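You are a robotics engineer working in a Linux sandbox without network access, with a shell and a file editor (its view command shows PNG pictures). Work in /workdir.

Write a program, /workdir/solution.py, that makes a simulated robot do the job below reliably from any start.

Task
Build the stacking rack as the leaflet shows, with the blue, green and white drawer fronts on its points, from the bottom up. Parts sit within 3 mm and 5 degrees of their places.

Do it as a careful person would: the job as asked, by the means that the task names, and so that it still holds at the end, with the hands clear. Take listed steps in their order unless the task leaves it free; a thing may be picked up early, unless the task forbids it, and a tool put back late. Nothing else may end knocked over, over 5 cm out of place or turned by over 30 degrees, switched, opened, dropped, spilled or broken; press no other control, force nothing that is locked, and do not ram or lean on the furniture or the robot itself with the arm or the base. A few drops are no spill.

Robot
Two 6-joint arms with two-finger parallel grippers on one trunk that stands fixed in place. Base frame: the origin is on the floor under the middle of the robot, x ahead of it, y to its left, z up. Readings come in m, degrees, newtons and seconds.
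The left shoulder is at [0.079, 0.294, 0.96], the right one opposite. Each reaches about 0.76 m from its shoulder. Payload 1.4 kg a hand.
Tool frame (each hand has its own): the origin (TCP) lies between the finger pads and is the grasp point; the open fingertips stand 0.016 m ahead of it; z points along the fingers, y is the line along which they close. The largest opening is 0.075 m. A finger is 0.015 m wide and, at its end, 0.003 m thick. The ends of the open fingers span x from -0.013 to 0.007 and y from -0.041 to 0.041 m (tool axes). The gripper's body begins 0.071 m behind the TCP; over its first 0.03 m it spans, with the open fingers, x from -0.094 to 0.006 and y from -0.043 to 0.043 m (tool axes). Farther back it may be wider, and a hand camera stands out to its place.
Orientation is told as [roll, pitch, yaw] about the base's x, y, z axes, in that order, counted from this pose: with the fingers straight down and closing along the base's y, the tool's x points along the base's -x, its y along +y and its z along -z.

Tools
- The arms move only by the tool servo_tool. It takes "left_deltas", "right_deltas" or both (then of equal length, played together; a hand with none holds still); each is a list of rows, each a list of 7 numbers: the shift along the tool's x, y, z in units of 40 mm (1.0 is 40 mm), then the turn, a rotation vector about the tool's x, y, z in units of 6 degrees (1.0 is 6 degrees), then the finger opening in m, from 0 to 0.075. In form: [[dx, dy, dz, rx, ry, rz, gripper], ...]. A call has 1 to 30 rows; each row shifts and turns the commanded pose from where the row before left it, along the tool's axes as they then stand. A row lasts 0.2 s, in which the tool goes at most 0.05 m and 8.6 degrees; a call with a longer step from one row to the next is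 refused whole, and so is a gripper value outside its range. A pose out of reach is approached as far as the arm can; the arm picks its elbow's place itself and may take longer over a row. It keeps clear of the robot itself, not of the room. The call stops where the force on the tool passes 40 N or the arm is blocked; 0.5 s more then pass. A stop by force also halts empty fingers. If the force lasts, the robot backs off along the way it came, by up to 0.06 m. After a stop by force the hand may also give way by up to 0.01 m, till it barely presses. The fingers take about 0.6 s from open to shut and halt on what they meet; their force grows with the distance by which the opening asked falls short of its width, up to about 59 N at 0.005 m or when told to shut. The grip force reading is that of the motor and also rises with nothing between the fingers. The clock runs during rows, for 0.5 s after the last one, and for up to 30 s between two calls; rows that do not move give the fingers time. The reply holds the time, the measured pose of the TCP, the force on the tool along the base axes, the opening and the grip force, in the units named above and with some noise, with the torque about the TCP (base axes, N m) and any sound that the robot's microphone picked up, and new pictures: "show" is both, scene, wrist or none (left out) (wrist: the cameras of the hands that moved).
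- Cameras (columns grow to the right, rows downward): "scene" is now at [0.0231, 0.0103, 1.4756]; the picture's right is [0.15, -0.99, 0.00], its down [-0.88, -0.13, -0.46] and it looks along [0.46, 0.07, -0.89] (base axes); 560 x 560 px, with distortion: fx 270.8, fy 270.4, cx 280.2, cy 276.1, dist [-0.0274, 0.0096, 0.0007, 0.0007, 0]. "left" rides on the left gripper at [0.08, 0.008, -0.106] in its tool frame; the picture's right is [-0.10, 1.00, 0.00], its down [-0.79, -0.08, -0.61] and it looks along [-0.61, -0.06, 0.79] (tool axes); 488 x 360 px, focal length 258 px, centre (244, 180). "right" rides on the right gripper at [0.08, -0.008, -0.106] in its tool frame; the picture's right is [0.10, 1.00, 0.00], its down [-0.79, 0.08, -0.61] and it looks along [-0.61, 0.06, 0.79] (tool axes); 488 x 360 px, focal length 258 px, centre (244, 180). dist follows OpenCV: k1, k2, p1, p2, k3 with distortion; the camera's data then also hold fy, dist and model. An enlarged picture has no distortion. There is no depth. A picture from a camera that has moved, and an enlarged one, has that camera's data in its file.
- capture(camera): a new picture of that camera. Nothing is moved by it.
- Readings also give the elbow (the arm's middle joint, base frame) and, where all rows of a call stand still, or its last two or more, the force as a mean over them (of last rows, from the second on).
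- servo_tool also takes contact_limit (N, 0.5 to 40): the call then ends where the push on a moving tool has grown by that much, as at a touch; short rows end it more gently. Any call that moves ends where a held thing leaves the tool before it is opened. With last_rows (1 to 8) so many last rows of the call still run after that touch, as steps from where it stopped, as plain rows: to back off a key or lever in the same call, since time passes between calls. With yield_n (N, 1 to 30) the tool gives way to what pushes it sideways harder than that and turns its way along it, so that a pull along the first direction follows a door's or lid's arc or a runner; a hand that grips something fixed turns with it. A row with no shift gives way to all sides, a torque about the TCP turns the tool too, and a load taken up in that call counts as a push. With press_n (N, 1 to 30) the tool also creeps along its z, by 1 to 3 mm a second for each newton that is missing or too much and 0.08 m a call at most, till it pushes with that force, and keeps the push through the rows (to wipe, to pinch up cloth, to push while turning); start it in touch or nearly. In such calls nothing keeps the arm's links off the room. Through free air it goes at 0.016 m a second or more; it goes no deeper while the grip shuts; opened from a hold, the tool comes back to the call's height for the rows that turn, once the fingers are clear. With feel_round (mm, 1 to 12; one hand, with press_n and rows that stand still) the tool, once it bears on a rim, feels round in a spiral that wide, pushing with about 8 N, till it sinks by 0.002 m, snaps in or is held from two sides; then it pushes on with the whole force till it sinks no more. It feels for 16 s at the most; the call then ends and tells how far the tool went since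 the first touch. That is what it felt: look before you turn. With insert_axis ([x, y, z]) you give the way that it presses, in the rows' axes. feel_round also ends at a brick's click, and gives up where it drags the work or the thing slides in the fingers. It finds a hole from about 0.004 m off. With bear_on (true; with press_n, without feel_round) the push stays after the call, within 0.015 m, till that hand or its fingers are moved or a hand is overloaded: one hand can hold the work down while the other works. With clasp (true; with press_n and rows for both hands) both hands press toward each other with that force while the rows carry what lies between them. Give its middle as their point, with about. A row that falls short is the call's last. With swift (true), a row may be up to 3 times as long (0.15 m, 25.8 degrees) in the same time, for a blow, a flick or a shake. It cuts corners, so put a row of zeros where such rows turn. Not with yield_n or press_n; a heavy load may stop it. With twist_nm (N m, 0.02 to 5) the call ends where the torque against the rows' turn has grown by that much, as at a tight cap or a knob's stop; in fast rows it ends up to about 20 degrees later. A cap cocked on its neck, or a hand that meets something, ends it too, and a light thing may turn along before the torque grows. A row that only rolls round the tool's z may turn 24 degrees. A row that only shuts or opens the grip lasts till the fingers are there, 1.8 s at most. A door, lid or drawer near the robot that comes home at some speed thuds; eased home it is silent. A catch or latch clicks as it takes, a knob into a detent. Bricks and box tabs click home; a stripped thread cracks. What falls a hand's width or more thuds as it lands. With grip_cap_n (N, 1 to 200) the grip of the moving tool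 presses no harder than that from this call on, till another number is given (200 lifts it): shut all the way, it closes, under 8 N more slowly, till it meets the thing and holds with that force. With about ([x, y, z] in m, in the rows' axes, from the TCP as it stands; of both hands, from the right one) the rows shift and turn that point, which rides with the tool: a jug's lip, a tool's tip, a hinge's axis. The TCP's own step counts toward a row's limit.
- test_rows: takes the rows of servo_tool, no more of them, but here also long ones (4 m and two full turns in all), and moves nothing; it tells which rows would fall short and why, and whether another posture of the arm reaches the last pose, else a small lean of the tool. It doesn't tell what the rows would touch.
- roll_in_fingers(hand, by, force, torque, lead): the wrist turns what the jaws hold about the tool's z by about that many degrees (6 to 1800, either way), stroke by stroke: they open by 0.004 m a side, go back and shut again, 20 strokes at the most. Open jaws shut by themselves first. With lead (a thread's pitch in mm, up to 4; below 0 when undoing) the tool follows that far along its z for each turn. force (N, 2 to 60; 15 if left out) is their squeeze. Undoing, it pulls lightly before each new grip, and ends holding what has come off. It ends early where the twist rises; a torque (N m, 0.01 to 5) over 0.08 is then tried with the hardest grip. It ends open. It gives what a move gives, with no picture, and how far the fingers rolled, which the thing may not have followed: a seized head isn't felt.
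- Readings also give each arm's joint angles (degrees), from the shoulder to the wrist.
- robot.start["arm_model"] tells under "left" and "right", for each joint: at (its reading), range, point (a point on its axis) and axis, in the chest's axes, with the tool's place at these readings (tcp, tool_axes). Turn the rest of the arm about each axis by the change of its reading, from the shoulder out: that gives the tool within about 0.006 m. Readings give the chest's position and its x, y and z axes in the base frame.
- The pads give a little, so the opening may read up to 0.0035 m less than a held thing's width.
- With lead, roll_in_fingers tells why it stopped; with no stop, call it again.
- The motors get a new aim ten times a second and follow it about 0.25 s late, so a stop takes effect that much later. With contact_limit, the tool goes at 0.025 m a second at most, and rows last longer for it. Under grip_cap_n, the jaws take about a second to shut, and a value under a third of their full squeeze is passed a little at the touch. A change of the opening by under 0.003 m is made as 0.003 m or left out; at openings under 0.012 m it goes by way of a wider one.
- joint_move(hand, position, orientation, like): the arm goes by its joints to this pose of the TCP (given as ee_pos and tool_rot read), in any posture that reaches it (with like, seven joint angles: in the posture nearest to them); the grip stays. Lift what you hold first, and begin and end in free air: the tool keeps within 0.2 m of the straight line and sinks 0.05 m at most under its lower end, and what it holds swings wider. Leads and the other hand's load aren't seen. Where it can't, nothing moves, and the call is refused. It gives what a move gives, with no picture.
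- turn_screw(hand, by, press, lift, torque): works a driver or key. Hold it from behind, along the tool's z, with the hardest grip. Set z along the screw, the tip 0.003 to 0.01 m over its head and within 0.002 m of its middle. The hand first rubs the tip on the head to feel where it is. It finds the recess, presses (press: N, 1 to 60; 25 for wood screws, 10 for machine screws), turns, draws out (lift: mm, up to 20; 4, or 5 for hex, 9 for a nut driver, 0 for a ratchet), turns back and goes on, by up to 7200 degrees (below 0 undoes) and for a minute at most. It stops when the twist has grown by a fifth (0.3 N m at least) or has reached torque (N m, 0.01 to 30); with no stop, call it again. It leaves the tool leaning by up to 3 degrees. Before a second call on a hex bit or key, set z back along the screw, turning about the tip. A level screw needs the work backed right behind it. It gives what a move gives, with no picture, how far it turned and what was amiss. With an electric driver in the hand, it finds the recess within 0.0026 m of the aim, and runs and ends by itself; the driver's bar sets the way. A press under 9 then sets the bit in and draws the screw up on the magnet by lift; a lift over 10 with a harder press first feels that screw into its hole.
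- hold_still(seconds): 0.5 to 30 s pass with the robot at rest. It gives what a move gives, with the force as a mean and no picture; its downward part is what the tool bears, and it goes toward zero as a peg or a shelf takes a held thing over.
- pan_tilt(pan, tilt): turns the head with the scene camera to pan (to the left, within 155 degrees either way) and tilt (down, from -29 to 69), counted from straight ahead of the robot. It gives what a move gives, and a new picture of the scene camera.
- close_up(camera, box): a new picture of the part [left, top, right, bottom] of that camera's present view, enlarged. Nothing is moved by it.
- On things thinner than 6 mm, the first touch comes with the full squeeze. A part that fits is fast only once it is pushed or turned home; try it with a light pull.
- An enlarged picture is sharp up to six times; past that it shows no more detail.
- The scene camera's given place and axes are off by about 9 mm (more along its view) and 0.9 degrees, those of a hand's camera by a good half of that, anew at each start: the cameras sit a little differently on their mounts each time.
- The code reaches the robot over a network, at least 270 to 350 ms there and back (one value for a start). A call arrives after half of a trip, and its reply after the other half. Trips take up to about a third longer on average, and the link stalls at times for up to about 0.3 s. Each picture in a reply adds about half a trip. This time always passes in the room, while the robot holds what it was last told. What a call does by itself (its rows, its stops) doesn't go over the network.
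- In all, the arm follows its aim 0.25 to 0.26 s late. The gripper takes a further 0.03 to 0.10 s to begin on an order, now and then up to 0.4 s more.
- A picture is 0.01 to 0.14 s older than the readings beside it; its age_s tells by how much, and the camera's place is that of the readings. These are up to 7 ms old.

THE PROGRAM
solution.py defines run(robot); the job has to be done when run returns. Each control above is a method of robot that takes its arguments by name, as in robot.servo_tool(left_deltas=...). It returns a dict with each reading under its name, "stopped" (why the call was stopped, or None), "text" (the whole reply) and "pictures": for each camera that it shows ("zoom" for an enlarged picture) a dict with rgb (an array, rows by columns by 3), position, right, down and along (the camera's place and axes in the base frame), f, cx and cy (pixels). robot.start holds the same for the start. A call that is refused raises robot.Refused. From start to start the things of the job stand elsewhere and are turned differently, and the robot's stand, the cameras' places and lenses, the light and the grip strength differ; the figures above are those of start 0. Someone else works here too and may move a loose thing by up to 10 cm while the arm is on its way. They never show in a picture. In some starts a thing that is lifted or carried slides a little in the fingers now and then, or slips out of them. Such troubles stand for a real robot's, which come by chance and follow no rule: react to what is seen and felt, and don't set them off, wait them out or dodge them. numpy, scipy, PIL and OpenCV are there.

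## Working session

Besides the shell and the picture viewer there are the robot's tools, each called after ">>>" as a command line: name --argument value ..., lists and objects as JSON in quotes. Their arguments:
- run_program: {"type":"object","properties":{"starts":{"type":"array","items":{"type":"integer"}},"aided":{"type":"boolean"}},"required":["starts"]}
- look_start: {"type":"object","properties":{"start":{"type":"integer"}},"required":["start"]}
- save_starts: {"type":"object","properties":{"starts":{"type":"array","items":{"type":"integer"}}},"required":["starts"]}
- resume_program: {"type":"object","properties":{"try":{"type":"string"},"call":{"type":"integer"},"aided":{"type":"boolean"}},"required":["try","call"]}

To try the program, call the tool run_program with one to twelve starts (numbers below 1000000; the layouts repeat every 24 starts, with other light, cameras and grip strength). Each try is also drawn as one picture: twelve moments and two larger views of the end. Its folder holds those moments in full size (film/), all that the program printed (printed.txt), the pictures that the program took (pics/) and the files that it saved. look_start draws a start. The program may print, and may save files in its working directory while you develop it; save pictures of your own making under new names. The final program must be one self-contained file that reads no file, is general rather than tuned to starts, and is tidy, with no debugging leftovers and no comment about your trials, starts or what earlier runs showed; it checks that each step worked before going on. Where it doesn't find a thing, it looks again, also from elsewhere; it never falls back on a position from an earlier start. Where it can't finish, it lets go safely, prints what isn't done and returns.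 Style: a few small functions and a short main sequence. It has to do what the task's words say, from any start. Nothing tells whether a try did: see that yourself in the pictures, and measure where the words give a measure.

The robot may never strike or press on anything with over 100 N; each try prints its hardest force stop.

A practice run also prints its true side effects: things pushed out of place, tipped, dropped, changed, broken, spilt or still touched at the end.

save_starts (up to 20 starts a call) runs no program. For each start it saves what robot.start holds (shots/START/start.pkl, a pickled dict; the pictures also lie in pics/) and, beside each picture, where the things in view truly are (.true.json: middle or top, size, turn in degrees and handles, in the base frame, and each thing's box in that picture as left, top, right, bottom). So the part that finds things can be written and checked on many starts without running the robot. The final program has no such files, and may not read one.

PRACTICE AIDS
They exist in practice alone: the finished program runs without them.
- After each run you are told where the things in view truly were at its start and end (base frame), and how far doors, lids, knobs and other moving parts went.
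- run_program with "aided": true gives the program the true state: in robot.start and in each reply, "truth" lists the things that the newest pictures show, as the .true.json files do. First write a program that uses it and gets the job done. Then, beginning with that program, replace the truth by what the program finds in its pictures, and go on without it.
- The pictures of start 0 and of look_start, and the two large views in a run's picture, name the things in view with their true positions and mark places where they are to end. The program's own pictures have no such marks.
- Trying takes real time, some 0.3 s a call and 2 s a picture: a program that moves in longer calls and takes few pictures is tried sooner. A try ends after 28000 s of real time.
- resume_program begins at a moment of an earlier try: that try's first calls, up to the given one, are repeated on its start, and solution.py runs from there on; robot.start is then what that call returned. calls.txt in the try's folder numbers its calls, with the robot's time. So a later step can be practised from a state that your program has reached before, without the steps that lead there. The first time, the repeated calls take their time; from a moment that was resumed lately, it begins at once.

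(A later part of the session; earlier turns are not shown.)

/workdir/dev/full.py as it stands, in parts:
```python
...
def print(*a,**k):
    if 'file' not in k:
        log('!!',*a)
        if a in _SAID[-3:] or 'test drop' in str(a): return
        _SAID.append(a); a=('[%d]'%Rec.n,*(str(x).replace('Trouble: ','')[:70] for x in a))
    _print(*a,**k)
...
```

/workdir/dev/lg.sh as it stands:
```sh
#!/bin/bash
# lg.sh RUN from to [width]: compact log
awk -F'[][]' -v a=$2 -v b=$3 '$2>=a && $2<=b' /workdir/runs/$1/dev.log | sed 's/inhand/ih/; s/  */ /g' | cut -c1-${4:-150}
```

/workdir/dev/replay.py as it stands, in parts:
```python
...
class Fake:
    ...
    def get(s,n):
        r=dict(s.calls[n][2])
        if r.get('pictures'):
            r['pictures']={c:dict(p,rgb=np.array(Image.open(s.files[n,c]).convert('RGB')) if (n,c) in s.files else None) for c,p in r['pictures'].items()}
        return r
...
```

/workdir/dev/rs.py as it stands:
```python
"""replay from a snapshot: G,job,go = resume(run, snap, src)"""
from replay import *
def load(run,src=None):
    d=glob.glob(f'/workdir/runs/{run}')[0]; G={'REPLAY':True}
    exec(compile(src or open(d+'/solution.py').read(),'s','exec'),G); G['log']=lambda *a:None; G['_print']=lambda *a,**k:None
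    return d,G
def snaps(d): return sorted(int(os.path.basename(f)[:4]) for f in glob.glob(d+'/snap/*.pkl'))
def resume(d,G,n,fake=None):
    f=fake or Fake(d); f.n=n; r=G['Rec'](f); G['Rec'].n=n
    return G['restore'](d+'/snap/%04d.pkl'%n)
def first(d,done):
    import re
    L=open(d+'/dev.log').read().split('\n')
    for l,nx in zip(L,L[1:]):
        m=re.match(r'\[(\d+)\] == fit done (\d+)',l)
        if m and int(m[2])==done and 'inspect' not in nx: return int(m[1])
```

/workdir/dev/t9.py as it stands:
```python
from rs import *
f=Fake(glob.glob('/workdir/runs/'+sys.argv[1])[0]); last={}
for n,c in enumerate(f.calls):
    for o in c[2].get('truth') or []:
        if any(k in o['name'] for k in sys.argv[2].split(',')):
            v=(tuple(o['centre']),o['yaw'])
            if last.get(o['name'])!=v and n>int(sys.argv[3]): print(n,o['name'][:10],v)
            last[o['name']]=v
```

```bash
cd /workdir/dev; ./lg.sh 041_start326 520 575 150 | grep -v VEC; python3 t9.py 041_start324 tie 520 2>/dev/null | head -5; python3 - <<'E'
import sys; sys.path.insert(0,'/workdir/dev')
from rs import *
f=Fake('/workdir/runs/041_start324')
for n in range(523,531):
    name,k,r=f.calls[n]; print(n,len(k.get('left_deltas',[])),r['left_ee_pos'],r['left_tool_rot'],r['left_force'],[l for l in r['text'].split('\n') if 'ound' in l])
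E
```

```text
[521] see cam0.0mm/0.00 ti5:0.85 wh3:0.95 ba0:0.94 ti4:0.95 gr2:0.88 ra11:0.91 ra8:0.92 po17:0.80 bl1:0.90 po12:0.84 po14:0.83 ra9:0.86 po15:0.83 ra10
[521] FRONT head wh3 [ 0.8 -0.4] 
[521] offs wh3 [ 0.8 -0.4 0. ] True
[521] == rescue done 17
[521] == fit done 17
[521] >> clasp left ti4 cost 0.4 skew 0 pitch 18 at [0.5 0.55 0.74] grip [-31. 0. 24.] head -0 t=0
[523] see cam1.9mm/0.23 *ti4:0.88
[524] see cam0.8mm/0.22 *ti4:0.84
[525] see cam0.8mm/0.17 *ti4:0.84
[529] see cam0.0mm/0.00 *ti4:0.90 ih [-0.9 -0.1 1.2 -0.2 0.4 -0.2]
[529] >> put ti4 [0.44 0.17 0.92] t=1315
[531] see cam0.8mm/0.27 wh3:0.98 po12:0.86 po13:0.88 ra7:0.85 po17:0.85 po15:0.83 *ti4:0.90 ih [ 0. -0.1 0. -0.2 -0. 0. ]
[532] see cam0.6mm/0.09 wh3:0.93 po15:0.94 *ti4:0.89 ih [ 0. 0.1 0. -0. -0.1 -0.1]
[532] misfit 0.5 17.8
[533] see cam0.2mm/0.06 wh3:0.99 po15:0.84 *ti4:0.87 ih [ 0. -0. -0. -0. -0. 0.]
[533] misfit 1.1 23.8
[534] see cam0.5mm/0.13 wh3:0.95 po15:0.96 *ti4:0.89 ih [-0.1 0. -0. -0. 0.1 -0. ]
[534] misfit 1.6 13.5
[535] see cam0.4mm/0.09 wh3:0.96 po15:0.94 *ti4:0.88 ih [-0. -0. 0. -0. 0. 0.1]
[535] misfit 0.9 11.3
[535] misfit 0.9 11.3
[535] misfit 0.9 11.3
[535] misfit 0.9 11.3
[535] >> release width 22.9 t=1336
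[538] see cam1.0mm/0.21 wh3:0.92 ra8:0.87 po15:0.75 po17:0.78 *ti4:0.84
[538] misfit 0.6 3.1
[538] !! Trouble: the tie does not sit right.
[539] == survey done 17
[546] see cam0.1mm/0.00 ti5:0.86 wh3:0.92 ba0:0.90 gr2:0.94 bl1:0.90 po12:0.88 po14:0.76 ra11:0.73 ra8:0.80 ra9:0.83 po15:0.84 ra10:0.79 po16:0.91 po1
[546] == fit done 17
[546] == inspect done 17
[546] FRONT wrist wh3 [ 0.6 -2.2] 
[546] == survey done 17
[552] see cam0.0mm/0.00 ti5:0.86 wh3:0.93 ba0:0.86 gr2:0.93 bl1:0.91 po12:0.88 po14:0.79 ra11:0.71 ra8:0.80 ra9:0.85 po15:0.84 ra10:0.84 po16:0.91 po1
[552] FRONT head wh3 [ 0.8 -2.2] 
[552] offs wh3 [ 0.8 -2.2 0.2] False
[552] == fit done 16
[552] misfit 128.5 -5.2
[552] misfit 128.5 -5.2
[552] misfit 4.9 -5.1
[552] == fit done 17
[552] >> clasp left wh3 cost 0.2 skew 0 pitch 26 at [0.42 0.23 0.93] grip [ 0. 0. 39.] head 90 t=0
[554] see cam0.5mm/0.16 ti4:0.94 po17:0.77 po12:0.64 *wh3:0.96
[555] see cam0.1mm/0.07 ti4:0.96 po12:0.85 *wh3:0.99
[559] see cam0.6mm/0.24 ra11:0.77 ti5:0.94 ra8:0.83 *wh3:0.99 ih [-0.2 0.4 -0.1 -0. 0.1 0. ]
[559] >> put wh3 [0.42 0.23 0.93] t=1376
[561] see cam0.3mm/0.05 ra11:0.81 ti5:0.91 ra8:0.72 *wh3:0.99 ih [-0. -0. -0. 0. -0. -0.]
[562] see cam0.8mm/0.16 ra11:0.82 *wh3:0.99 ih [ 0. -0. -0. 0. -0. 0.]
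[562] misfit 1.5 5.6
[563] see cam0.4mm/0.10 ra11:0.85 *wh3:0.99 ih [ 0. -0. 0. 0. -0. 0.]
[563] misfit 1.4 8.8
[564] see cam0.2mm/0.04 ra11:0.88 *wh3:0.99 ih [ 0. -0. 0. 0. -0. -0.]
[564] misfit 1.0 8.0
[565] see cam0.5mm/0.12 ra11:0.83 *wh3:0.98 ih [-0.1 0.1 -0.1 0.3 0.1 0. ]
[565] misfit 1.2 2.2
[565] >> release width 21.0 t=1390
[568] see cam0.7mm/0.17 ti4:0.97 po17:0.87 po12:0.85 *wh3:0.97
[568] misfit 0.5 0.1
[568] == fit done 18
[568] >> clasp left ti5 cost 0.8 skew 0 pitch 10 at [0.24 0.18 0.74] grip [-29. 0. 23.] head -0 t=1396
[570] see cam1.3mm/0.43 gr2:0.99 po18:0.88 bl1:0.80 ra9:0.83 po14:0.43 *ti5:0.77
[571] see cam0.6mm/0.28 bl1:0.94 po18:0.88 ba0:0.67 *ti5:0.73
[572] see cam0.3mm/0.10 bl1:0.94 ba0:0.68 po18:0.87 ra10:0.55 *ti5:0.74
523 1 [0.5187, 0.2312, 1.0239] [-1.3, -28.7, -24.4] [-1.5, -0.1, -1.2] []
524 10 [0.5174, 0.2312, 0.9773] [-2.6, -28.8, -23.8] [-5.7, 0.1, -2.6] []
525 5 [0.519, 0.2291, 0.9593] [-2.8, -29.8, -23.8] [2.5, 0.1, 2.3] []
526 2 [0.5182, 0.2288, 0.9563] [-2.9, -29.8, -23.7] [1.6, 0.3, 0.8] []
527 8 [0.53, 0.223, 0.945] [-2.7, -33.4, -24.5] [1.8, -0.6, 3.1] []
528 4 [0.53, 0.2216, 0.9544] [-3.0, -33.4, -24.5] [0.0, 0.2, -1.7] []
529 9 [0.5294, 0.2215, 1.0093] [-2.9, -33.6, -24.6] [-0.8, 0.1, -1.2] []
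530 1 [0.5294, 0.2215, 1.0093] [-2.9, -33.6, -24.6] [-1.6, -0.6, -0.6] []
```

```bash
cd /workdir; wc -l src/*.py; cat src/j_job.py
```

```text
   141 src/a_geometry.py
   103 src/b_shapes.py
   149 src/c_filter.py
   126 src/d_vision.py
   145 src/e_world.py
   265 src/f_survey.py
   244 src/g_arm.py
   276 src/h_plan.py
   258 src/i_hands.py
   497 src/j_job.py
  2204 total


# ---------------------------------------------------------------- the job

# Postures for learning an arm's errors: turn aside, distance, height, pitch, side tilt, roll.
SIGHTS = [(0, 0.30, 0.24, 0, 0, 0), (-20, 0.38, 0.19, 10, 15, 45), (20, 0.38, 0.19, 10, -15, -45),
          (0, 0.48, 0.17, 25, 0, 0), (0, 0.28, 0.15, 20, 0, 0)]
SURE = 0.7          # the share of a part's edges that has to match for it to be surely in its place
HANDY = 1.2         # the cost of the hardest seat, up to which the base stands well


class Job:
    """Decides what to do next. Each move's method does one thing, and gives True once nothing is left to do."""

    def __init__(self, robot):
        self.robot, self.world, self.head = robot, World(), None
        self.arms = [Arm(robot, self.world, side) for side in ('left', 'right')]
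        self.base, self.site = self.world.base, None
        self.groups = leaflet()
        self.steps = list(dict.fromkeys(step for group in self.groups for step in group))
        self.random, self.failed, self.failures, self.sought = np.random.default_rng(0), False, 0, 0

    # Looking

    def park(self, *but):
        for arm in self.arms:
            if arm not in but and np.abs(arm.q - arm.home).max() > 8 * DEG:
                arm.travel(arm.home)

    def head_view(self):
        self.park()
        picture = mosaic(self.robot, 'scene', (0, 185, 370), (90, 275), 190, 190)
        self.head = self.head or Frame(self.world.belief, None, camera_pose(picture), spread(9, 9, 15, 1, 1, 1))
        return View(picture, self.head)

    def proof(self):
        """The weight of evidence that a find needs; after failures, less will do."""
        return 12 - 3 * self.failures

    def survey(self, latest=()):
        """Checks the loose and the latest fitted parts with the head, and seeks those that are not in their places."""
        world, view = self.world, self.head_view()
        doubts = {part: part.doubt(4 * UNSURE) for part in world.loose() if part.parent is self.base}
        doubts.update({part: part.doubt(RAISED) for part in latest if not part.slides()})
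        shares = world.observe(view, doubts=doubts, limit=2)
        if shares.get(self.base, 1) < SURE:
            detect_rack(world, view)
            shares = world.observe(view, doubts=doubts, limit=2)
        shares.update({part: 0 for part in world.loose() if world.mirage(part.pose())})
        unsure = [part for part in (*world.loose(), *latest) if shares.get(part, 1) < SURE]
        for part in unsure:
            part.found = False
        detect(world, view, self.proof(), rivals=shares)
        for part in unsure:
            part.found = part.found or shares[part] > 0.4
            part.step = part.step if part.found else None
        for part in world.parts:
            part.misses = 0
        if len(world.missing()) > self.sought:
            self.seek()
        self.sought = len(world.missing())

    def sight(self, arm, ahead, distance, height, pitch, tilt=0, roll=0):
        """Takes the hand to a place over the table, and takes a picture there."""
        pose = (shift(*arm.linkage.hub[:2], self.world.table.pose()[2, 3] + height) @ turn(2, ahead)
                @ shift(distance) @ turn(1, np.pi - pitch * DEG) @ turn(0, tilt * DEG) @ turn(2, roll * DEG))
        self.park(arm)
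        return approach(arm, pose, 0)

    def prepare(self):
        """Maps the table, and looks at the parts from several postures, which tells the arms' and cameras' errors."""
        world = self.world
        self.robot.pan_tilt(pan=12, tilt=57)
        view = self.head_view()
        take_stock(world, view, [name for name in LOOKS if name != 'post'])
        if not world.known():
            raise Trouble('no parts are to be seen')
        for _ in range(3):
            map_table(world, view)
            take_stock(world, view, LOOKS)
        for arm in self.arms[::-1]:
            places = np.array([part.pose()[:2, 3] for part in world.known()]) - arm.linkage.hub[:2]
            ahead = bearing((places / norm(places)[:, None] ** 4).sum(0))
            for aside, *posture in SIGHTS:
                with contextlib.suppress(Trouble):
                    arm.look(self.sight(arm, ahead + aside * DEG, *posture), limit=0.7)
        if world.missing():
            self.seek()
            map_table(world, self.head_view())
        return True

    def seek(self):
        """Looks for the missing parts from elsewhere, with the hands' cameras."""
        postures = (0.36, 0.29, -15, 0), (0.46, 0.3, 10, 110), (0.36, 0.29, 15, 0)
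        for arm, ahead, (distance, height, pitch, roll) in itertools.product(self.arms, (35, 0, -35), postures):
            if self.world.missing():
                aside, roll = self.random.uniform(-1, 1, 2) * (12, roll)
                with contextlib.suppress(Trouble):
                    self.sight(arm, (ahead + aside) * DEG, distance, height, pitch, roll=roll)
                    view = View(mosaic(self.robot, arm.side, (0, 240), (0, 130), 248, 183), arm.camera)
                    self.world.observe(view, arm.fingers(), limit=0.7)
                    detect(self.world, view, self.proof(), arm.fingers())

    # Weighing the choices

    def scene(self, part, keep=()):
        """Everything but the part; loose parts can be put aside unless they are to be kept."""
        movable = self.world.loose(part, *keep)
        return Scene(self.world, [other.planned() for other in self.world.known(part, *movable)], movable)

    def rack_pose(self):
        return self.base.pose() if self.site is None else self.site

    def rack(self, last):
        """The rack as it will stand when that step's turn has come."""
        pose, earlier = self.rack_pose(), self.steps[:self.steps.index(last)]
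        return [(self.base.shape, pose), *((SHAPES[step.kind], pose @ step.seat) for step in earlier)]

    def last_step(self, part):
        return [step for step in self.steps if step.name == part.name][-1]

    def picks(self, part, scene, grips=None):
        """The costs of taking the part; after failures they are shuffled a little, so that other ways get tried."""
        costs = grip_costs(self.arms, grips or grips_for(part), part.pose(), scene, taking=True)
        return costs + 0.6 * min(self.failures, 4) * self.random.random(costs.shape)

    def seat_costs(self, step, scene):
        grips, descent = GRIPS[step.kind], step.descent
        return grip_costs(self.arms, grips, shift(z=descent.drop) @ self.rack_pose() @ step.seat, scene,
                          useful=[np.where(grips.blind, np.inf, 0)] * 2, rise=descent.rise, gape=descent.gape)

    def next_use(self, step):
        """How a part for the step will be taken up: the grips, their costs at the seat, and the rack by then."""
        seats = self.seat_costs(step, Scene(self.world, self.rack(step)))
        return GRIPS[step.kind], np.minimum(seats.min(1, keepdims=True), ASIDE + 2), self.rack(step)

    def find_spot(self, part, grips, picks, avoid=NO_BALLS, use=None):
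        """The best place on the table for the part: the cost of getting it there and onward, the pose, the hold."""
        next_grips, next_costs, rack = use or self.next_use(self.last_step(part))
        others = [other.placed() for other in self.world.known(part)]
        now, later = Scene(self.world, others), Scene(self.world, others + rack)

        def onward(spot, scene):
            if spot[2, 2] < 0.5:
                return grip_costs(self.arms, FALLEN[part.kind], spot, scene, taking=True) + RELAY
            return grip_costs(self.arms, next_grips, spot, scene, taking=True) + next_costs

        def costs(spot, tilt, now=None, later=None):
            there = picks + grip_costs(self.arms, grips, spot @ tilt, now, useful=picks.min(1)).min(-2, keepdims=True)
            return there + onward(spot, later).min() if np.isfinite(there.min()) else there

        best = np.inf, None, None
        for let, rest in grips.rests or [(np.eye(4), np.eye(4))]:
            tilt = invert(rest) @ let
            spots, gaps = free_spots(self.world, part.shape, rest, later.fixed, avoid, self.random)
            risks = 3 * np.exp(-gaps / 0.015) + 2 * np.exp(-self.world.inland[cells(spots[:, :3, 3])] / 0.04)
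            rough = risks + [costs(spot, tilt).min() for spot in spots]
            for i in np.argsort(rough)[:60]:
                if rough[i] < best[0] - 0.4:
                    hold = Hold(self.arms, grips, costs(spots[i], tilt, now, later) + risks[i])
                    best = min(best, (hold.cost, spots[i] @ tilt, hold), key=lambda option: option[0])
        return best

    def ways_to_pull(self, rail, scene):
        """Ways in which the rail can be pulled toward an arm: cost, arm, point, way, and the ground that it sweeps."""
        for arm, point in itertools.product(self.arms, np.outer(POINTS, X[:2]) * MM):
            out = (rail.pose() @ shift(*point))[:2, 3] - arm.linkage.hub[:2]
            for aside, length in itertools.product(range(-90, 91, 30), (0.05, 0.1, 0.16)) if norm(out) < 0.85 else ():
                way = -length * turn(2, bearing(out) + aside * DEG)[:3, 0]
                poses = np.array([trail(rail.pose(), point, way, slowness)[2::2] for slowness in (0.11, 0.3)])
                swept = ground(rail.shape, poses.reshape(-1, 4, 4), 10 * MM)
                cost = scene.ground_cost(swept) + 5 * length + abs(aside) / 90
                if np.isfinite(cost):
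                    cost += np.mean([min(grip_costs(self.arms, GRIPS['rail'], pose, scene, True).min(), 3 * ASIDE)
                                     for pose in poses[:, -1]])
                    yield cost, arm, point, way, swept

    def plan_pull(self, rail, scene):
        """The best way to rake a rail into reach with a tie."""
        best = Pull(np.inf)
        if rail.kind != 'rail' or rail.tipped():
            return best
        ways = sorted(self.ways_to_pull(rail, scene), key=lambda option: option[0])
        for tie in (part for part in self.world.loose() if part.kind == 'tie'):
            around = self.scene(tie, [rail])
            picks, relay = self.picks(tie, around, RAKES), self.picks(tie, around).min() + RELAY
            rest = Scene(self.world, scene.placed, [part for part in scene.movable if part is not tie])
            for cost, arm, point, way, swept in ways:
                ahead = bearing((rail.pose() @ shift(*point))[:2, 3] - arm.linkage.hub[:2])
                promising = cost + min(picks.min(), relay) < best.cost
                for heading in ahead + np.array([0, -25, 25]) * DEG if promising else ():
                    ties = shift(*np.outer(way, np.linspace(0, 1, 5))) @ hook_pose(rail.pose(), point, heading)
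                    held = place_balls(ties, tie.shape.ground + [0, 0, 0, 3 * MM]).reshape(-1, 4)
                    hooks = grip_costs(self.arms, RAKES, ties, rest)[:, :, :1].max(0)
                    hooks[1 - self.arms.index(arm)] = np.inf
                    hold = Hold(self.arms, RAKES, hooks + np.minimum(picks, relay) + cost + rest.ground_cost(held))
                    if hold.cost < best.cost:
                        use = None if (hooks + picks).min() <= hooks.min() + relay else (RAKES, hooks, [])
                        space = np.r_[swept, held, hold.space(ties @ hold.turn)]
                        best = Pull(hold.cost, rail, point, heading, way, tie, hold, space, use)
        return best

    def plan_site(self):
        """The best way to pull the base by a pin to where its seats are in easy reach: cost, path, hold, space."""
        start, scene, grips = self.base.pose(), self.scene(self.base), GRIPS['base']
        ways = np.outer(np.geomspace(0.03, 0.3, 10), turn(2, np.arange(0, 360, 15) * DEG)[:, :3, 0]).reshape(-1, 3)
        picks, best = self.picks(self.base, scene), (np.inf,)
        for pin in np.array(PINS) * MM:
            at_pin = np.where(norm((grips.turns[:, None] @ grips.poses)[..., :2, 3] - pin) < MM, picks, np.inf)
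            paths = trail(start, pin, ways, 0.22)
            costs = np.array([scene.ground_cost(ground(self.base.shape, path[1:], 14 * MM)) for path in paths]) / 2
            free = np.isfinite(costs)
            sites = self.site_costs(paths[free, -2:]).max(1)
            costs[free] += 8 * norm(ways[free]) + 2 * sites + 2 * (sites > HANDY)
            for i in np.argsort(costs)[:30]:
                if costs[i] + at_pin.min() < best[0] - 0.2:
                    along = grip_costs(self.arms, grips, paths[i, 2::3], scene, useful=at_pin.min(1)).max(0)
                    hold = Hold(self.arms, grips, costs[i] + at_pin + along)
                    if hold.cost < best[0]:
                        space = np.r_[hold.space(paths[i]), ground(self.base.shape, paths[i, 1:], 14 * MM)]
                        best = hold.cost, paths[i], hold, space
        return best

    def site_costs(self, sites):
        """How awkward the hardest top seat is, for each pose of the base; failing all else, nearer is better."""
        worst = 0
        for step in self.steps[-5:]:
            grips = GRIPS[step.kind]
            easy = np.where((grips.costs < 1.5) & ~grips.blind, 0, np.inf)
            costs = grip_costs(self.arms[:1], grips, sites @ step.seat, useful=[easy], rise=step.descent.above + 8 * MM)
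            worst = np.maximum(worst, (costs + grips.costs).min((-3, -2, -1)))
        return np.minimum(worst, 15 * norm(sites[..., :2, 3] - self.arms[0].linkage.hub[:2]))

    # Moves

    def clear(self, scene, space, keep, avoid=NO_BALLS):
        """Puts aside one of the parts that stand in the space. Gives True if there was none."""
        blockers = scene.blockers(space)
        if blockers:
            part = min(blockers, key=lambda part: self.picks(part, self.scene(part, keep)).min())
            self.put_aside(part, keep, np.r_[avoid, space])
        return not blockers

    def put_aside(self, part, keep=(), avoid=NO_BALLS, use=None):
        scene = self.scene(part, keep)
        picks = self.picks(part, scene)
        if not np.isfinite(picks.min()):
            return self.free([part], keep, avoid)
        cost, spot, hold = self.find_spot(part, grips_for(part), picks, avoid, use)
        if not np.isfinite(cost):
            raise Trouble(f'there is no room to put the {part.name} aside')
        if self.clear(scene, hold.entry_space(part.pose()), (*keep, part), avoid):
            self.park(hold.arm)
            take(hold, part)
            set_down(hold.arm, spot)

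    def lay_down(self, arm, avoid=NO_BALLS):
        """Puts what the arm holds on the best free spot."""
        part = arm.held
        row = invert(part.local), np.eye(4)[None], arm.width, arm.width, 0.0, False
        picks = np.where([[[other is arm]] for other in self.arms], 0, np.inf)
        as_held = Grips(part.kind, len(arm.grips.turns), [row], arm.grips.rests)
        cost, spot, _ = self.find_spot(part, as_held, picks, avoid)
        if not np.isfinite(cost):
            raise Trouble(f'there is no room to put the {part.name} down')
        set_down(arm, spot)

    def free(self, parts, keep=(), avoid=NO_BALLS):
        """Works on one of some parts that cannot be gripped as they lie. On the rack, the front may have to go."""
        plate, group = self.world.plate(), next(group for group in self.groups if not all(map(Step.done, group)))
        if plate.step in group and any(part.parent is self.base for part in parts):
            plate.step = None
            return
        plan = min((self.plan_pull(part, self.scene(part, keep)) for part in parts), key=lambda plan: plan.cost)
        if not np.isfinite(plan.cost):
            raise Trouble(f'a {parts[0].name} is out of reach')
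        self.rake(plan, (*keep, plan.rail), avoid)

    def rake(self, plan, keep, avoid):
        """Pulls a rail nearer with a tie for a hook, once the tie lies right and nothing is in the way."""
        arm, tie = plan.hold.arm, plan.tie
        if plan.use:
            return self.put_aside(tie, keep, np.r_[avoid, plan.space], plan.use)
        if self.clear(self.scene(tie, keep), np.r_[plan.space, plan.hold.entry_space(tie.pose())], (*keep, tie), avoid):
            self.park(arm)
            take(plan.hold, tie)
            tow(arm, plan.rail, plan.point, plan.heading, plan.way)
            self.lay_down(arm, np.r_[avoid, plan.space])
            plan.rail.misses = 2

    def move_base(self):
        """Slides the base to where the arm reaches all of its seats."""
        self.site = None
        if not self.base.found:
            self.seek()
        if not self.base.found:
            raise Trouble('the base is not to be seen')
        if self.site_costs(self.base.pose()) < HANDY + 0.3:
            return True
        plan = self.plan_site()
        if not np.isfinite(plan[0]):
            raise Trouble('the base cannot be brought into reach')
        _, path, hold, space = plan
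        self.site = path[-1]
        if self.clear(self.scene(self.base), space, ()):
            self.park(hold.arm)
            drag(hold, self.base, path)

    def last_scene(self, part):
        return Scene(self.world, self.rack(self.last_step(part)))

    def hemmed(self, part):
        """Whether the rack will make the part hard to grip by the time of its last turn."""
        return grip_costs(self.arms, GRIPS[part.kind], part.pose(), self.last_scene(part), taking=True).min() > TIGHT

    def rescue(self):
        """Moves a part away that the growing rack would cut off."""
        for part in self.world.loose():
            if not part.laid and self.hemmed(part) and self.plan_pull(part, self.last_scene(part)).cost > 2 * ASIDE:
                return self.put_aside(part)
        return True

    def fit(self, group):
        """Works toward the group's next step: its front first, then the farthest."""
        left = [step for step in group if not step.done()]
        if not left:
            return self.inspect(group)
        if any(step.kind == 'front' and step.done() and not self.sits(step) for step in group):
            self.inspect(group[:1])
            return False
        if any(self.settle(part, step) for step in left for part in self.world.loose() if part.name == step.name):
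            return False
        far = {step: norm((self.base.pose() @ step.seat)[:2, 3] - self.arms[0].linkage.hub[:2]) for step in left}
        step = max(left, key=lambda step: (step.kind == 'front', far[step]))
        strays = [part for part in self.world.loose() if part.parent is self.base or part.tipped()]
        for part in strays:
            if part.name != step.name:
                return self.put_aside(part)
        stock = strays or [part for part in self.world.loose() if part.name == step.name]
        if not stock:
            self.seek()
            raise Trouble(f'a {step.name} was not to be seen')
        return self.fetch(step, stock)

    def option(self, step, part):
        """What it costs to use the part for the step: the cost, the part, its scene, two holds, and the mere pick."""
        grips, scene = GRIPS[step.kind], self.scene(part)
        picks, seats = self.picks(part, scene, grips), self.seat_costs(step, scene)
        if not np.isfinite(seats.min()):
            raise Trouble(f'the seat for a {step.name} is out of reach')
        hold = Hold(self.arms, grips, picks + seats.min(1, keepdims=True))
        pick = (self.picks(part, scene) if part.tipped() else picks).min()
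        cost = min(hold.cost, pick + RELAY) - 2 * self.hemmed(part)
        return cost, part, scene, hold, Hold(self.arms, grips, hold.only(seats)), pick

    def fetch(self, step, stock):
        """Brings the handiest part of the stock to the step's seat, or does what has to come before that."""
        options = [self.option(step, part) for part in stock]
        cost, part, scene, hold, seated, pick = min(options, key=lambda option: option[0])
        if not np.isfinite(cost):
            return self.free(stock)
        if hold.cost > pick + RELAY:
            return self.put_aside(part, use=self.next_use(step))
        seat = shift(z=step.descent.drop) @ self.base.pose() @ step.seat
        space = np.r_[hold.entry_space(part.pose()), seated.space(seat, step.descent.gape),
                      ground(part.shape, seat[None], 0)]
        if self.clear(scene, space, (part,)):
            self.park(hold.arm)
            take(hold, part)
            self.mount(hold.arm, step)

    def mount(self, arm, step):
        """Puts the held part on the rack."""
        part = arm.held
        descent = DESCENTS['covered'] if self.world.covered(part) else step.descent
        self.world.belief.loosen(self.base, spread(0.4, 0.4, 0, 0, 0, 0.15))
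        release(arm, self.base, put(arm, self.base, step.seat, descent), descent)
        step.tries, step.presses = step.tries + 1, 0
        if not self.accept(part, step):
            raise Trouble(f'the {part.name} does not sit right')
        self.failures = 0

    def nearest_seat(self, part, step):
        seats = self.base.pose() @ step.seat @ GRIPS[step.kind].turns
        return seats[norm((seats - part.pose())[:, :3, 0]).argmin()]

    def accept(self, part, step):
        """Counts the part as fitted if it sits right."""
        seat = self.nearest_seat(part, step)
        aside, height = misfit(part, seat)
        if aside < 5 * MM and -6 * MM < height < 2.5 * MM and not part.tipped():
            step.part, part.step = part, step
            if step.descent.pinned:
                part.attach(self.base, seat, PINNED, seat)
        return step.done()

    def settle(self, part, step):
        """Attends to a loose part on the step's pins that sits right after all or needs a push. Gives True if so."""
        if not (step.descent.pinned and part.parent is self.base and not step.done()):
            return False
        if self.accept(part, step):
            return True
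        seat = self.nearest_seat(part, step)
        aside, height = misfit(part, seat)
        if part.kind == 'post' or step.presses > 1 or aside > 3 * MM or not 0 < height < step.descent.above - 8 * MM:
            return False
        hold = Hold(self.arms, PRESSES, self.picks(part, self.scene(part, self.world.parts), PRESSES))
        step.presses += 1
        if np.isfinite(hold.cost):
            self.park(hold.arm)
            press(hold, part, seat)
        return True

    def sits(self, step):
        """Whether the step's part is measured to be in its seat; the demand is eased with each try, and under rails."""
        if not step.done():
            return False
        eased = 0.3 * step.tries + self.world.covered(step.part)
        return step.offset() < (2 + step.tries if step.descent.pinned else min(1.5 + eased, 2.7)) * MM

    def inspect(self, group):
        """Measures the group's parts with the head. One that is off its seat counts as loose again."""
        for step in group:
            self.world.belief.loosen(step.part, RESTING * (step.kind == 'front'))
        self.survey([step.part for step in group])
        for step in group:
            if not self.sits(step):
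                step.part.step, step.tries = None, step.tries + step.descent.pinned
        return all(step.done() for step in group)

    def recover(self):
        """Frees the hands after a move that failed."""
        for arm in self.arms:
            if arm.held:
                arm.grip(0.0)
            if arm.held and arm.width < 5 * MM:
                arm.held.attach(self.world.table, arm.held.pose(), UNPLACED, np.eye(4))
                arm.held.found, arm.held = False, None
            if arm.held and self.world.covered(arm.held):
                let_go(arm)
            if np.abs(arm.q - arm.home).max() > 8 * DEG:
                arm.rise(0.04)
            if arm.held:
                self.lay_down(arm)

    def repeat(self, move, *arguments):
        """Makes the move until nothing is left for it to do; after a failure it frees the hands and looks again."""
        self.failures = 0
        for _ in range(40):
            try:
                if self.failed:
                    self.recover()
                if self.head and (self.failed or any(part.lost() for part in self.world.parts)):
                    self.survey()
                self.failed = False
                if move(*arguments):
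                    return
            except (Trouble, self.robot.Refused) as trouble:
                print(f'Trouble: {trouble}.')
                self.failed, self.failures = True, self.failures + 1
                if self.failures > 10:
                    break
        raise Trouble('the work makes no headway')

    def build(self):
        if not any(step.done() for step in self.steps):
            self.repeat(self.move_base)
        for group in self.groups:
            if not all(step.done() for step in group):
                if group is not self.groups[0]:
                    with contextlib.suppress(Trouble):
                        self.repeat(self.rescue)
                self.repeat(self.fit, group)

    def finish(self):
        """Frees the hands, draws them back, and tells what is not done."""
        if any(arm.held for arm in self.arms):
            with contextlib.suppress(Trouble, self.robot.Refused):
                self.recover()
        with contextlib.suppress(Trouble, self.robot.Refused):
            for arm in self.arms:
                if arm.held:
                    let_go(arm)
            self.park()
        left = [step.name for step in self.steps if not step.done()]
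        print('Not fitted: ' + ', '.join(left) + '.' if left else 'The rack is built.')


def run(robot):
    job = Job(robot)
    try:
        job.repeat(job.prepare)
        job.build()
    except Trouble as trouble:
        print(f'Giving up: {trouble}.')
    finally:
        job.finish()
```

```bash
cd /workdir; cat src/i_hands.py
```

```text
# ---------------------------------------------------------------- taking and putting

NUDGED = spread(6, 6, 0.2, 0.1, 0.1, 4)
SLID = spread(6, 1.5, 6, 2, 7, 3)
RESTING = spread(1.5, 1.5, 0.1, 0.05, 0.05, 1.5)
UNSURE = spread(1, 1, 3, 1.5, 1.5, 0.7)
RAISED = spread(0.5, 0.5, 6, 2, 2, 0.3)
PINNED = spread(0.35, 0.35, 0.2, 0.15, 0.15, 0.2)
DRAGGED = spread(12, 12, 0.1, 0.05, 0.05, 8)

# Ahead, aside and up: where to aim try by try.
FEELERS = np.array([[0, 0, 0], [0, 0, 0], [2.5, 0, 0], [0, 2, 0], [0, -2, 0], [-2.5, 0, 0]]) * MM
# A search for pins: circles that shrink, with a wag about the upright axis.
SPIRAL = np.array([shift(*turn(2, i * 45 * DEG)[:3, 0] * size * 6.5 * MM)
                   @ turn(2, np.sin(i * 72 * DEG) * size * 2.5 * DEG) for i, size in enumerate(np.linspace(1, 0, 21))])
HOOKING = 20 * MM   # how far under its place a hook is aimed, so that it stays on


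def approach(arm, tool, height, opening=None):
    """Travels to a place well above the tool pose, and takes a picture there."""
    arm.travel(arm.nearest(shift(z=height) @ tool), opening)
    return arm.picture()


def withdraw(arm, height):
    """Goes straight up, and takes a picture there."""
    arm.rise(height)
    return arm.picture()


def check_place(arm, reply, part, doubt=NUDGED, anyhow=False):
    """Looks at a part that is not held, and at everything else in sight. With anyhow, it may lie on any face."""
    share = arm.look(reply, {part: part.doubt(doubt)}).get(part, 0)
    if anyhow and lies_otherwise(arm.world, arm.view(reply), part, share, arm.fingers()):
        raise Trouble(f'the {part.name} lies otherwise than it seemed')
    if share < 0.5:
        part.misses += 2
        arm.world.vacant += [part.pose()] * part.slides()
        raise Trouble(f'the {part.name} is not where it was expected')


def check_hold(arm, reply, target=None):
    """Looks at the held part, which may have slid, and at what it is to go onto. The table takes it unseen."""
    part, world = arm.held, arm.world
    world.belief.loosen(part, part.carry(spread(0.4, 0.1, 0.4, 0.1, 0.3, 0.15), arm.pose()))
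    shares = arm.look(reply, {part: part.carry(SLID, arm.pose())})
    if arm.width < 3 * MM or (shares.get(part, 1) < 0.45 and target is not world.table):
        raise Trouble(f'the {part.name} has slipped')
    below = [share for other, share in shares.items() if target in (other, other.parent)]
    if isinstance(target, Part) and below and np.mean(below) < 0.5:
        target.misses += 2
        raise Trouble(f'the {target.name} is not where it was expected')
    if target is world.base and shares.get(world.plate(), 1) < 0.45:
        raise Trouble(f'the {world.plate().name} has been shifted')


def reach_for(hold, part, opening, tolerance=1.8 * MM):
    """Brings the fingers down to the hold's entry pose on the part."""
    def entry():
        return part.pose() @ hold.entry

    def miss():
        way = (arm.pose() - entry())[:3, 3]
        return norm(np.cross(way, up)), way @ up

    arm, up = hold.arm, -entry()[:3, 2] if hold.grips.rests else Z
    doubt = LEANING if part.parent is arm.world.base else NUDGED
    check_place(arm, approach(arm, entry(), 0.07, opening), part, doubt, anyhow=True)
    for learning in (1.0, 0.6, 0.5, 0.5):
        check_place(arm, arm.hover(shift(*0.022 * up) @ entry(), learning), part)
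        if miss()[0] < tolerance and abs(miss()[1] - 0.022) < 3 * MM:
            break
    if miss()[0] > GAPE / 2:
        raise Trouble(f'the fingers cannot be brought to the {part.name}')
    arm.plumb(entry(), 0.022, 0, 6 * MM, up=up)
    if miss()[1] > 1.5 * MM:
        arm.plumb(entry(), 0, -min(miss()[1], 5 * MM), 0.01, up=up)


def clasp(hold, part):
    """Shuts the fingers on the part. Gives its pose in the tool's axes."""
    arm = hold.arm
    reach_for(hold, part, hold.span + GAPE)
    sits = invert(arm.pose()) @ part.pose() @ hold.entry @ invert(hold.pose)
    sits[1, 3] = invert(hold.pose)[1, 3]
    arm.grip(0.0)
    if not hold.width - 5 * MM < arm.width < hold.width + 3 * MM:
        arm.grip(hold.span + GAPE)
        raise Trouble(f'the fingers missed the {part.name}')
    return sits


def take(hold, part):
    """Grips the part, lifts it, and checks how it sits in the fingers."""
    arm, sits = hold.arm, clasp(hold, part)
    part.attach(arm, arm.pose() @ sits, spread(2, 0.7, 2, 1, 1.5, 1.5), arm.pose())
    arm.held, arm.grips = part, hold.grips
    check_hold(arm, withdraw(arm, 0.015 if arm.world.covered(part) else 0.04))


def misfit(part, seat):
    """How far the part's ends are from the seat: sideways, and in height."""
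    misses = part.ends(part.pose()) - part.ends(seat)
    return norm(misses[:, :2]).max(), misses[:, 2].max()


def best_turn(arm, seat, descent):
    """Of the held part's equal poses at the seat, the one that suits the arm best."""
    part, world = arm.held, arm.world
    turns = GRIPS[part.kind].turns
    tools = shift(z=descent.drop) @ seat @ turns @ invert(part.local)
    q = arm.joints(tools)
    room = np.minimum(arm.room(q), arm.room(arm.joints(shift(z=descent.above - descent.drop) @ tools)) + 2 * DEG)
    costs = np.where(room > -2 * DEG, np.exp(-np.maximum(room, -2 * DEG) / (4 * DEG)) * 2, np.inf)
    gaps = world.clearance(arm.balls(q, arm.width + descent.gape), Solids(map(Part.planned, world.known(part))))
    costs += np.where(gaps.min(1) > -2.5 * MM, np.exp(-np.maximum(gaps, 0) / (6 * MM)).mean(1) * 30, np.inf)
    costs[((seat @ turns)[..., 0] @ part.pose()[:, 0] < 0) & world.covered(part)] = np.inf
    if not np.isfinite(costs.min()):
        raise Trouble(f'the {part.name} cannot be brought to its place as it is held')
    return turns[costs.argmin()]


def line_up(arm, frame, seat, descent):
    """Holds the part right above the seat, by sight."""
    for learning in (1.0, 0.6, 0.5, 0.4, 0.4, 0.4):
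        goal = frame.pose() @ seat @ invert(arm.held.local)
        check_hold(arm, arm.hover(shift(z=descent.above) @ goal, learning), frame)
        aside, height = misfit(arm.held, frame.pose() @ seat)
        if aside < descent.tolerance and abs(height - descent.above) < 3 * MM:
            return
    if aside > descent.tolerance + 4 * MM:
        raise Trouble(f'the {arm.held.name} cannot be lined up')


def sink(arm, frame, aim, seat, descent):
    """Goes down to the aim, and tells whether the part has arrived.

    One with two holes first bears lightly on its pins, and is circled there till they slip in.
    """
    def under(limit):
        aside, height = misfit(arm.held, frame.pose() @ seat)
        return aside < descent.slack and height < limit

    def lower(start, end):
        check_hold(arm, arm.plumb(place @ hand, start, end, 3 * MM, show=True), frame)

    place, hand, end = frame.pose() @ aim, invert(arm.held.local), descent.drop - descent.push
    touch, entered = descent.threading or (end, descent.limit)
    lower(descent.above, touch)
    centre = touch * Z
    for _ in range(4 * bool(descent.threading)):
        if not under(entered):
            centre -= 0.6 * (arm.held.pose() - frame.pose() @ aim)[:3, 3] * (X + Y) + 1.5 * MM * Z
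            check_hold(arm, arm.drive(arm.joints(shift(*centre) @ place @ SPIRAL @ hand), show=True), frame)
    if touch > end and under(entered):
        lower(touch, end)
    return under(descent.limit)


def put(arm, frame, seat, descent):
    """Lowers the held part onto a seat that is given in the frame's axes. Gives the seat as it was met.

    Before each try a rail or tie is held off to the outside, where the camera can see the pins.
    """
    part = arm.held
    seat = seat @ best_turn(arm, frame.pose() @ seat, descent)
    outside = shift(*0.025 * unit(seat[:3, 3] * (X + Y)) * (descent.pinned and part.kind != 'post'))
    for feeler in FEELERS * descent.pinned:
        check_hold(arm, approach(arm, frame.pose() @ outside @ seat @ invert(part.local), descent.sight), frame)
        aim = shift(*arm.level_axes() @ feeler @ frame.pose()[:3, :3]) @ seat
        line_up(arm, frame, aim, descent)
        if sink(arm, frame, aim, seat, descent):
            return seat
        check_hold(arm, withdraw(arm, descent.above - misfit(part, frame.pose() @ seat)[1] + 0.01), frame)
        arm.world.belief.loosen(frame, spread(1, 1, 0, 0, 0, 0.5) * isinstance(frame, Part))
    raise Trouble(f'the {part.name} does not go home')


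def release(arm, frame, seat, descent):
    """Opens the fingers, draws them up, and looks for the part at the seat. One that had fallen is sought anew."""
    part = arm.held
    cov, doubt = (RAISED, 4 * UNSURE) if descent.pinned else (RESTING, 4 * RESTING)
    arm.grip(arm.width + max(descent.gape + 2 * MM, 3.5 * MM))
    arm.held = None
    part.attach(frame, frame.pose() @ seat, cov, upright(frame.pose() @ seat))
    if arm.grips.rests:
        part.found = False
        arm.rise(0.028, -arm.pose()[:3, 2])
        arm.rise(0.04)
    else:
        check_place(arm, withdraw(arm, 0.055), part, doubt)


def set_down(arm, spot):
    """Puts the held part on the table."""
    table, descent = arm.world.table, DESCENTS['table']
    arm.held.laid = True
    release(arm, table, put(arm, table, invert(table.pose()) @ spot, descent), descent)


def let_go(arm):
    """Lowers the held part onto whatever is under it, and opens the fingers."""
    part = arm.held
    points = apply(shift(z=-np.arange(0, 0.4, 4 * MM)) @ part.pose(), part.shape.edges[:, :3])
    gaps = np.minimum(points[..., 2] - arm.world.table.pose()[2, 3], arm.world.solids(part).distance(points, 0.07))
    depths = np.arange((gaps.min(1) < 0).argmax() + 1) * 4 * MM
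    with contextlib.suppress(Trouble):
        arm.drive(arm.nearest(shift(z=-depths) @ arm.pose()))
    arm.grip(arm.width + GAPE)
    part.attach(arm.world.base, part.pose(), LEANING / 4, upright(part.pose()))
    arm.held = None
    arm.rise(0.055)


def press(hold, part, seat):
    """Pushes a part that hangs on its pins down to the seat, with shut fingers."""
    arm = hold.arm
    reach_for(hold, part, 0.0)
    arm.plumb(part.pose() @ hold.entry, 0, -misfit(part, seat)[1] - 12 * MM, 4 * MM)
    part.attach(part.parent, seat, RAISED, seat)
    arm.rise(0.01)
    check_place(arm, withdraw(arm, 0.055), part, 4 * UNSURE)


def drag(hold, part, poses):
    """Slides the part over the table. The joints give under the load, so the aim leads by as much."""
    arm, table = hold.arm, hold.arm.world.table
    tools = poses @ invert(poses[0]) @ part.pose()
    sits = clasp(hold, part)
    way = arm.joints(tools @ invert(sits))
    count = 1 + int(norm((poses[-1] - poses[0])[:3, 3]) / 0.05)
    path = np.concatenate([way[:1], *(np.linspace(a, b, count + 1)[1:] for a, b in zip(way, way[1:])), way[[-1, -1]]])
    try:
        for a, b in zip(path, path[1:]):
            arm.drive(np.linspace(a, b, 3)[1:])
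            arm.lag *= 0.93
            arm.learn(arm.pose(b), 0.7, (0.06, 8 * DEG))
    finally:
        arm.lag = np.zeros(6)
        arm.drive([arm.q])
        pose = arm.world.levelled(arm.pose() @ sits)
        part.attach(table, pose, DRAGGED, pose)
        arm.grip(hold.span + 2 * GAPE)
    arm.rise(0.1)
    part.misses = 2


def tow(arm, rail, point, heading, way):
    """Hooks the held tie over one of the rail's points, bears down on it, and pulls the rail along the way."""
    hook = put(arm, rail, invert(rail.pose()) @ hook_pose(rail.pose(), point, heading), DESCENTS['hook'])
    tool, end = rail.pose() @ hook @ invert(arm.held.local), trail(rail.pose(), point, way, 0.16)[-1]
    arm.drive(arm.joints(shift(z=-np.linspace(0.25, 1, 4) * HOOKING) @ tool))
    along = np.outer(np.linspace(0, 1, 2 + int(norm(way) / (6 * MM))), way)
    arm.drive(arm.joints(shift(*(along - HOOKING * Z).T) @ tool))
    rail.attach(arm.world.table, end, spread(4, 4, 0.1, 0.05, 0.05, 15), upright(end @ shift(*point)))
    arm.rise(0.055)
```

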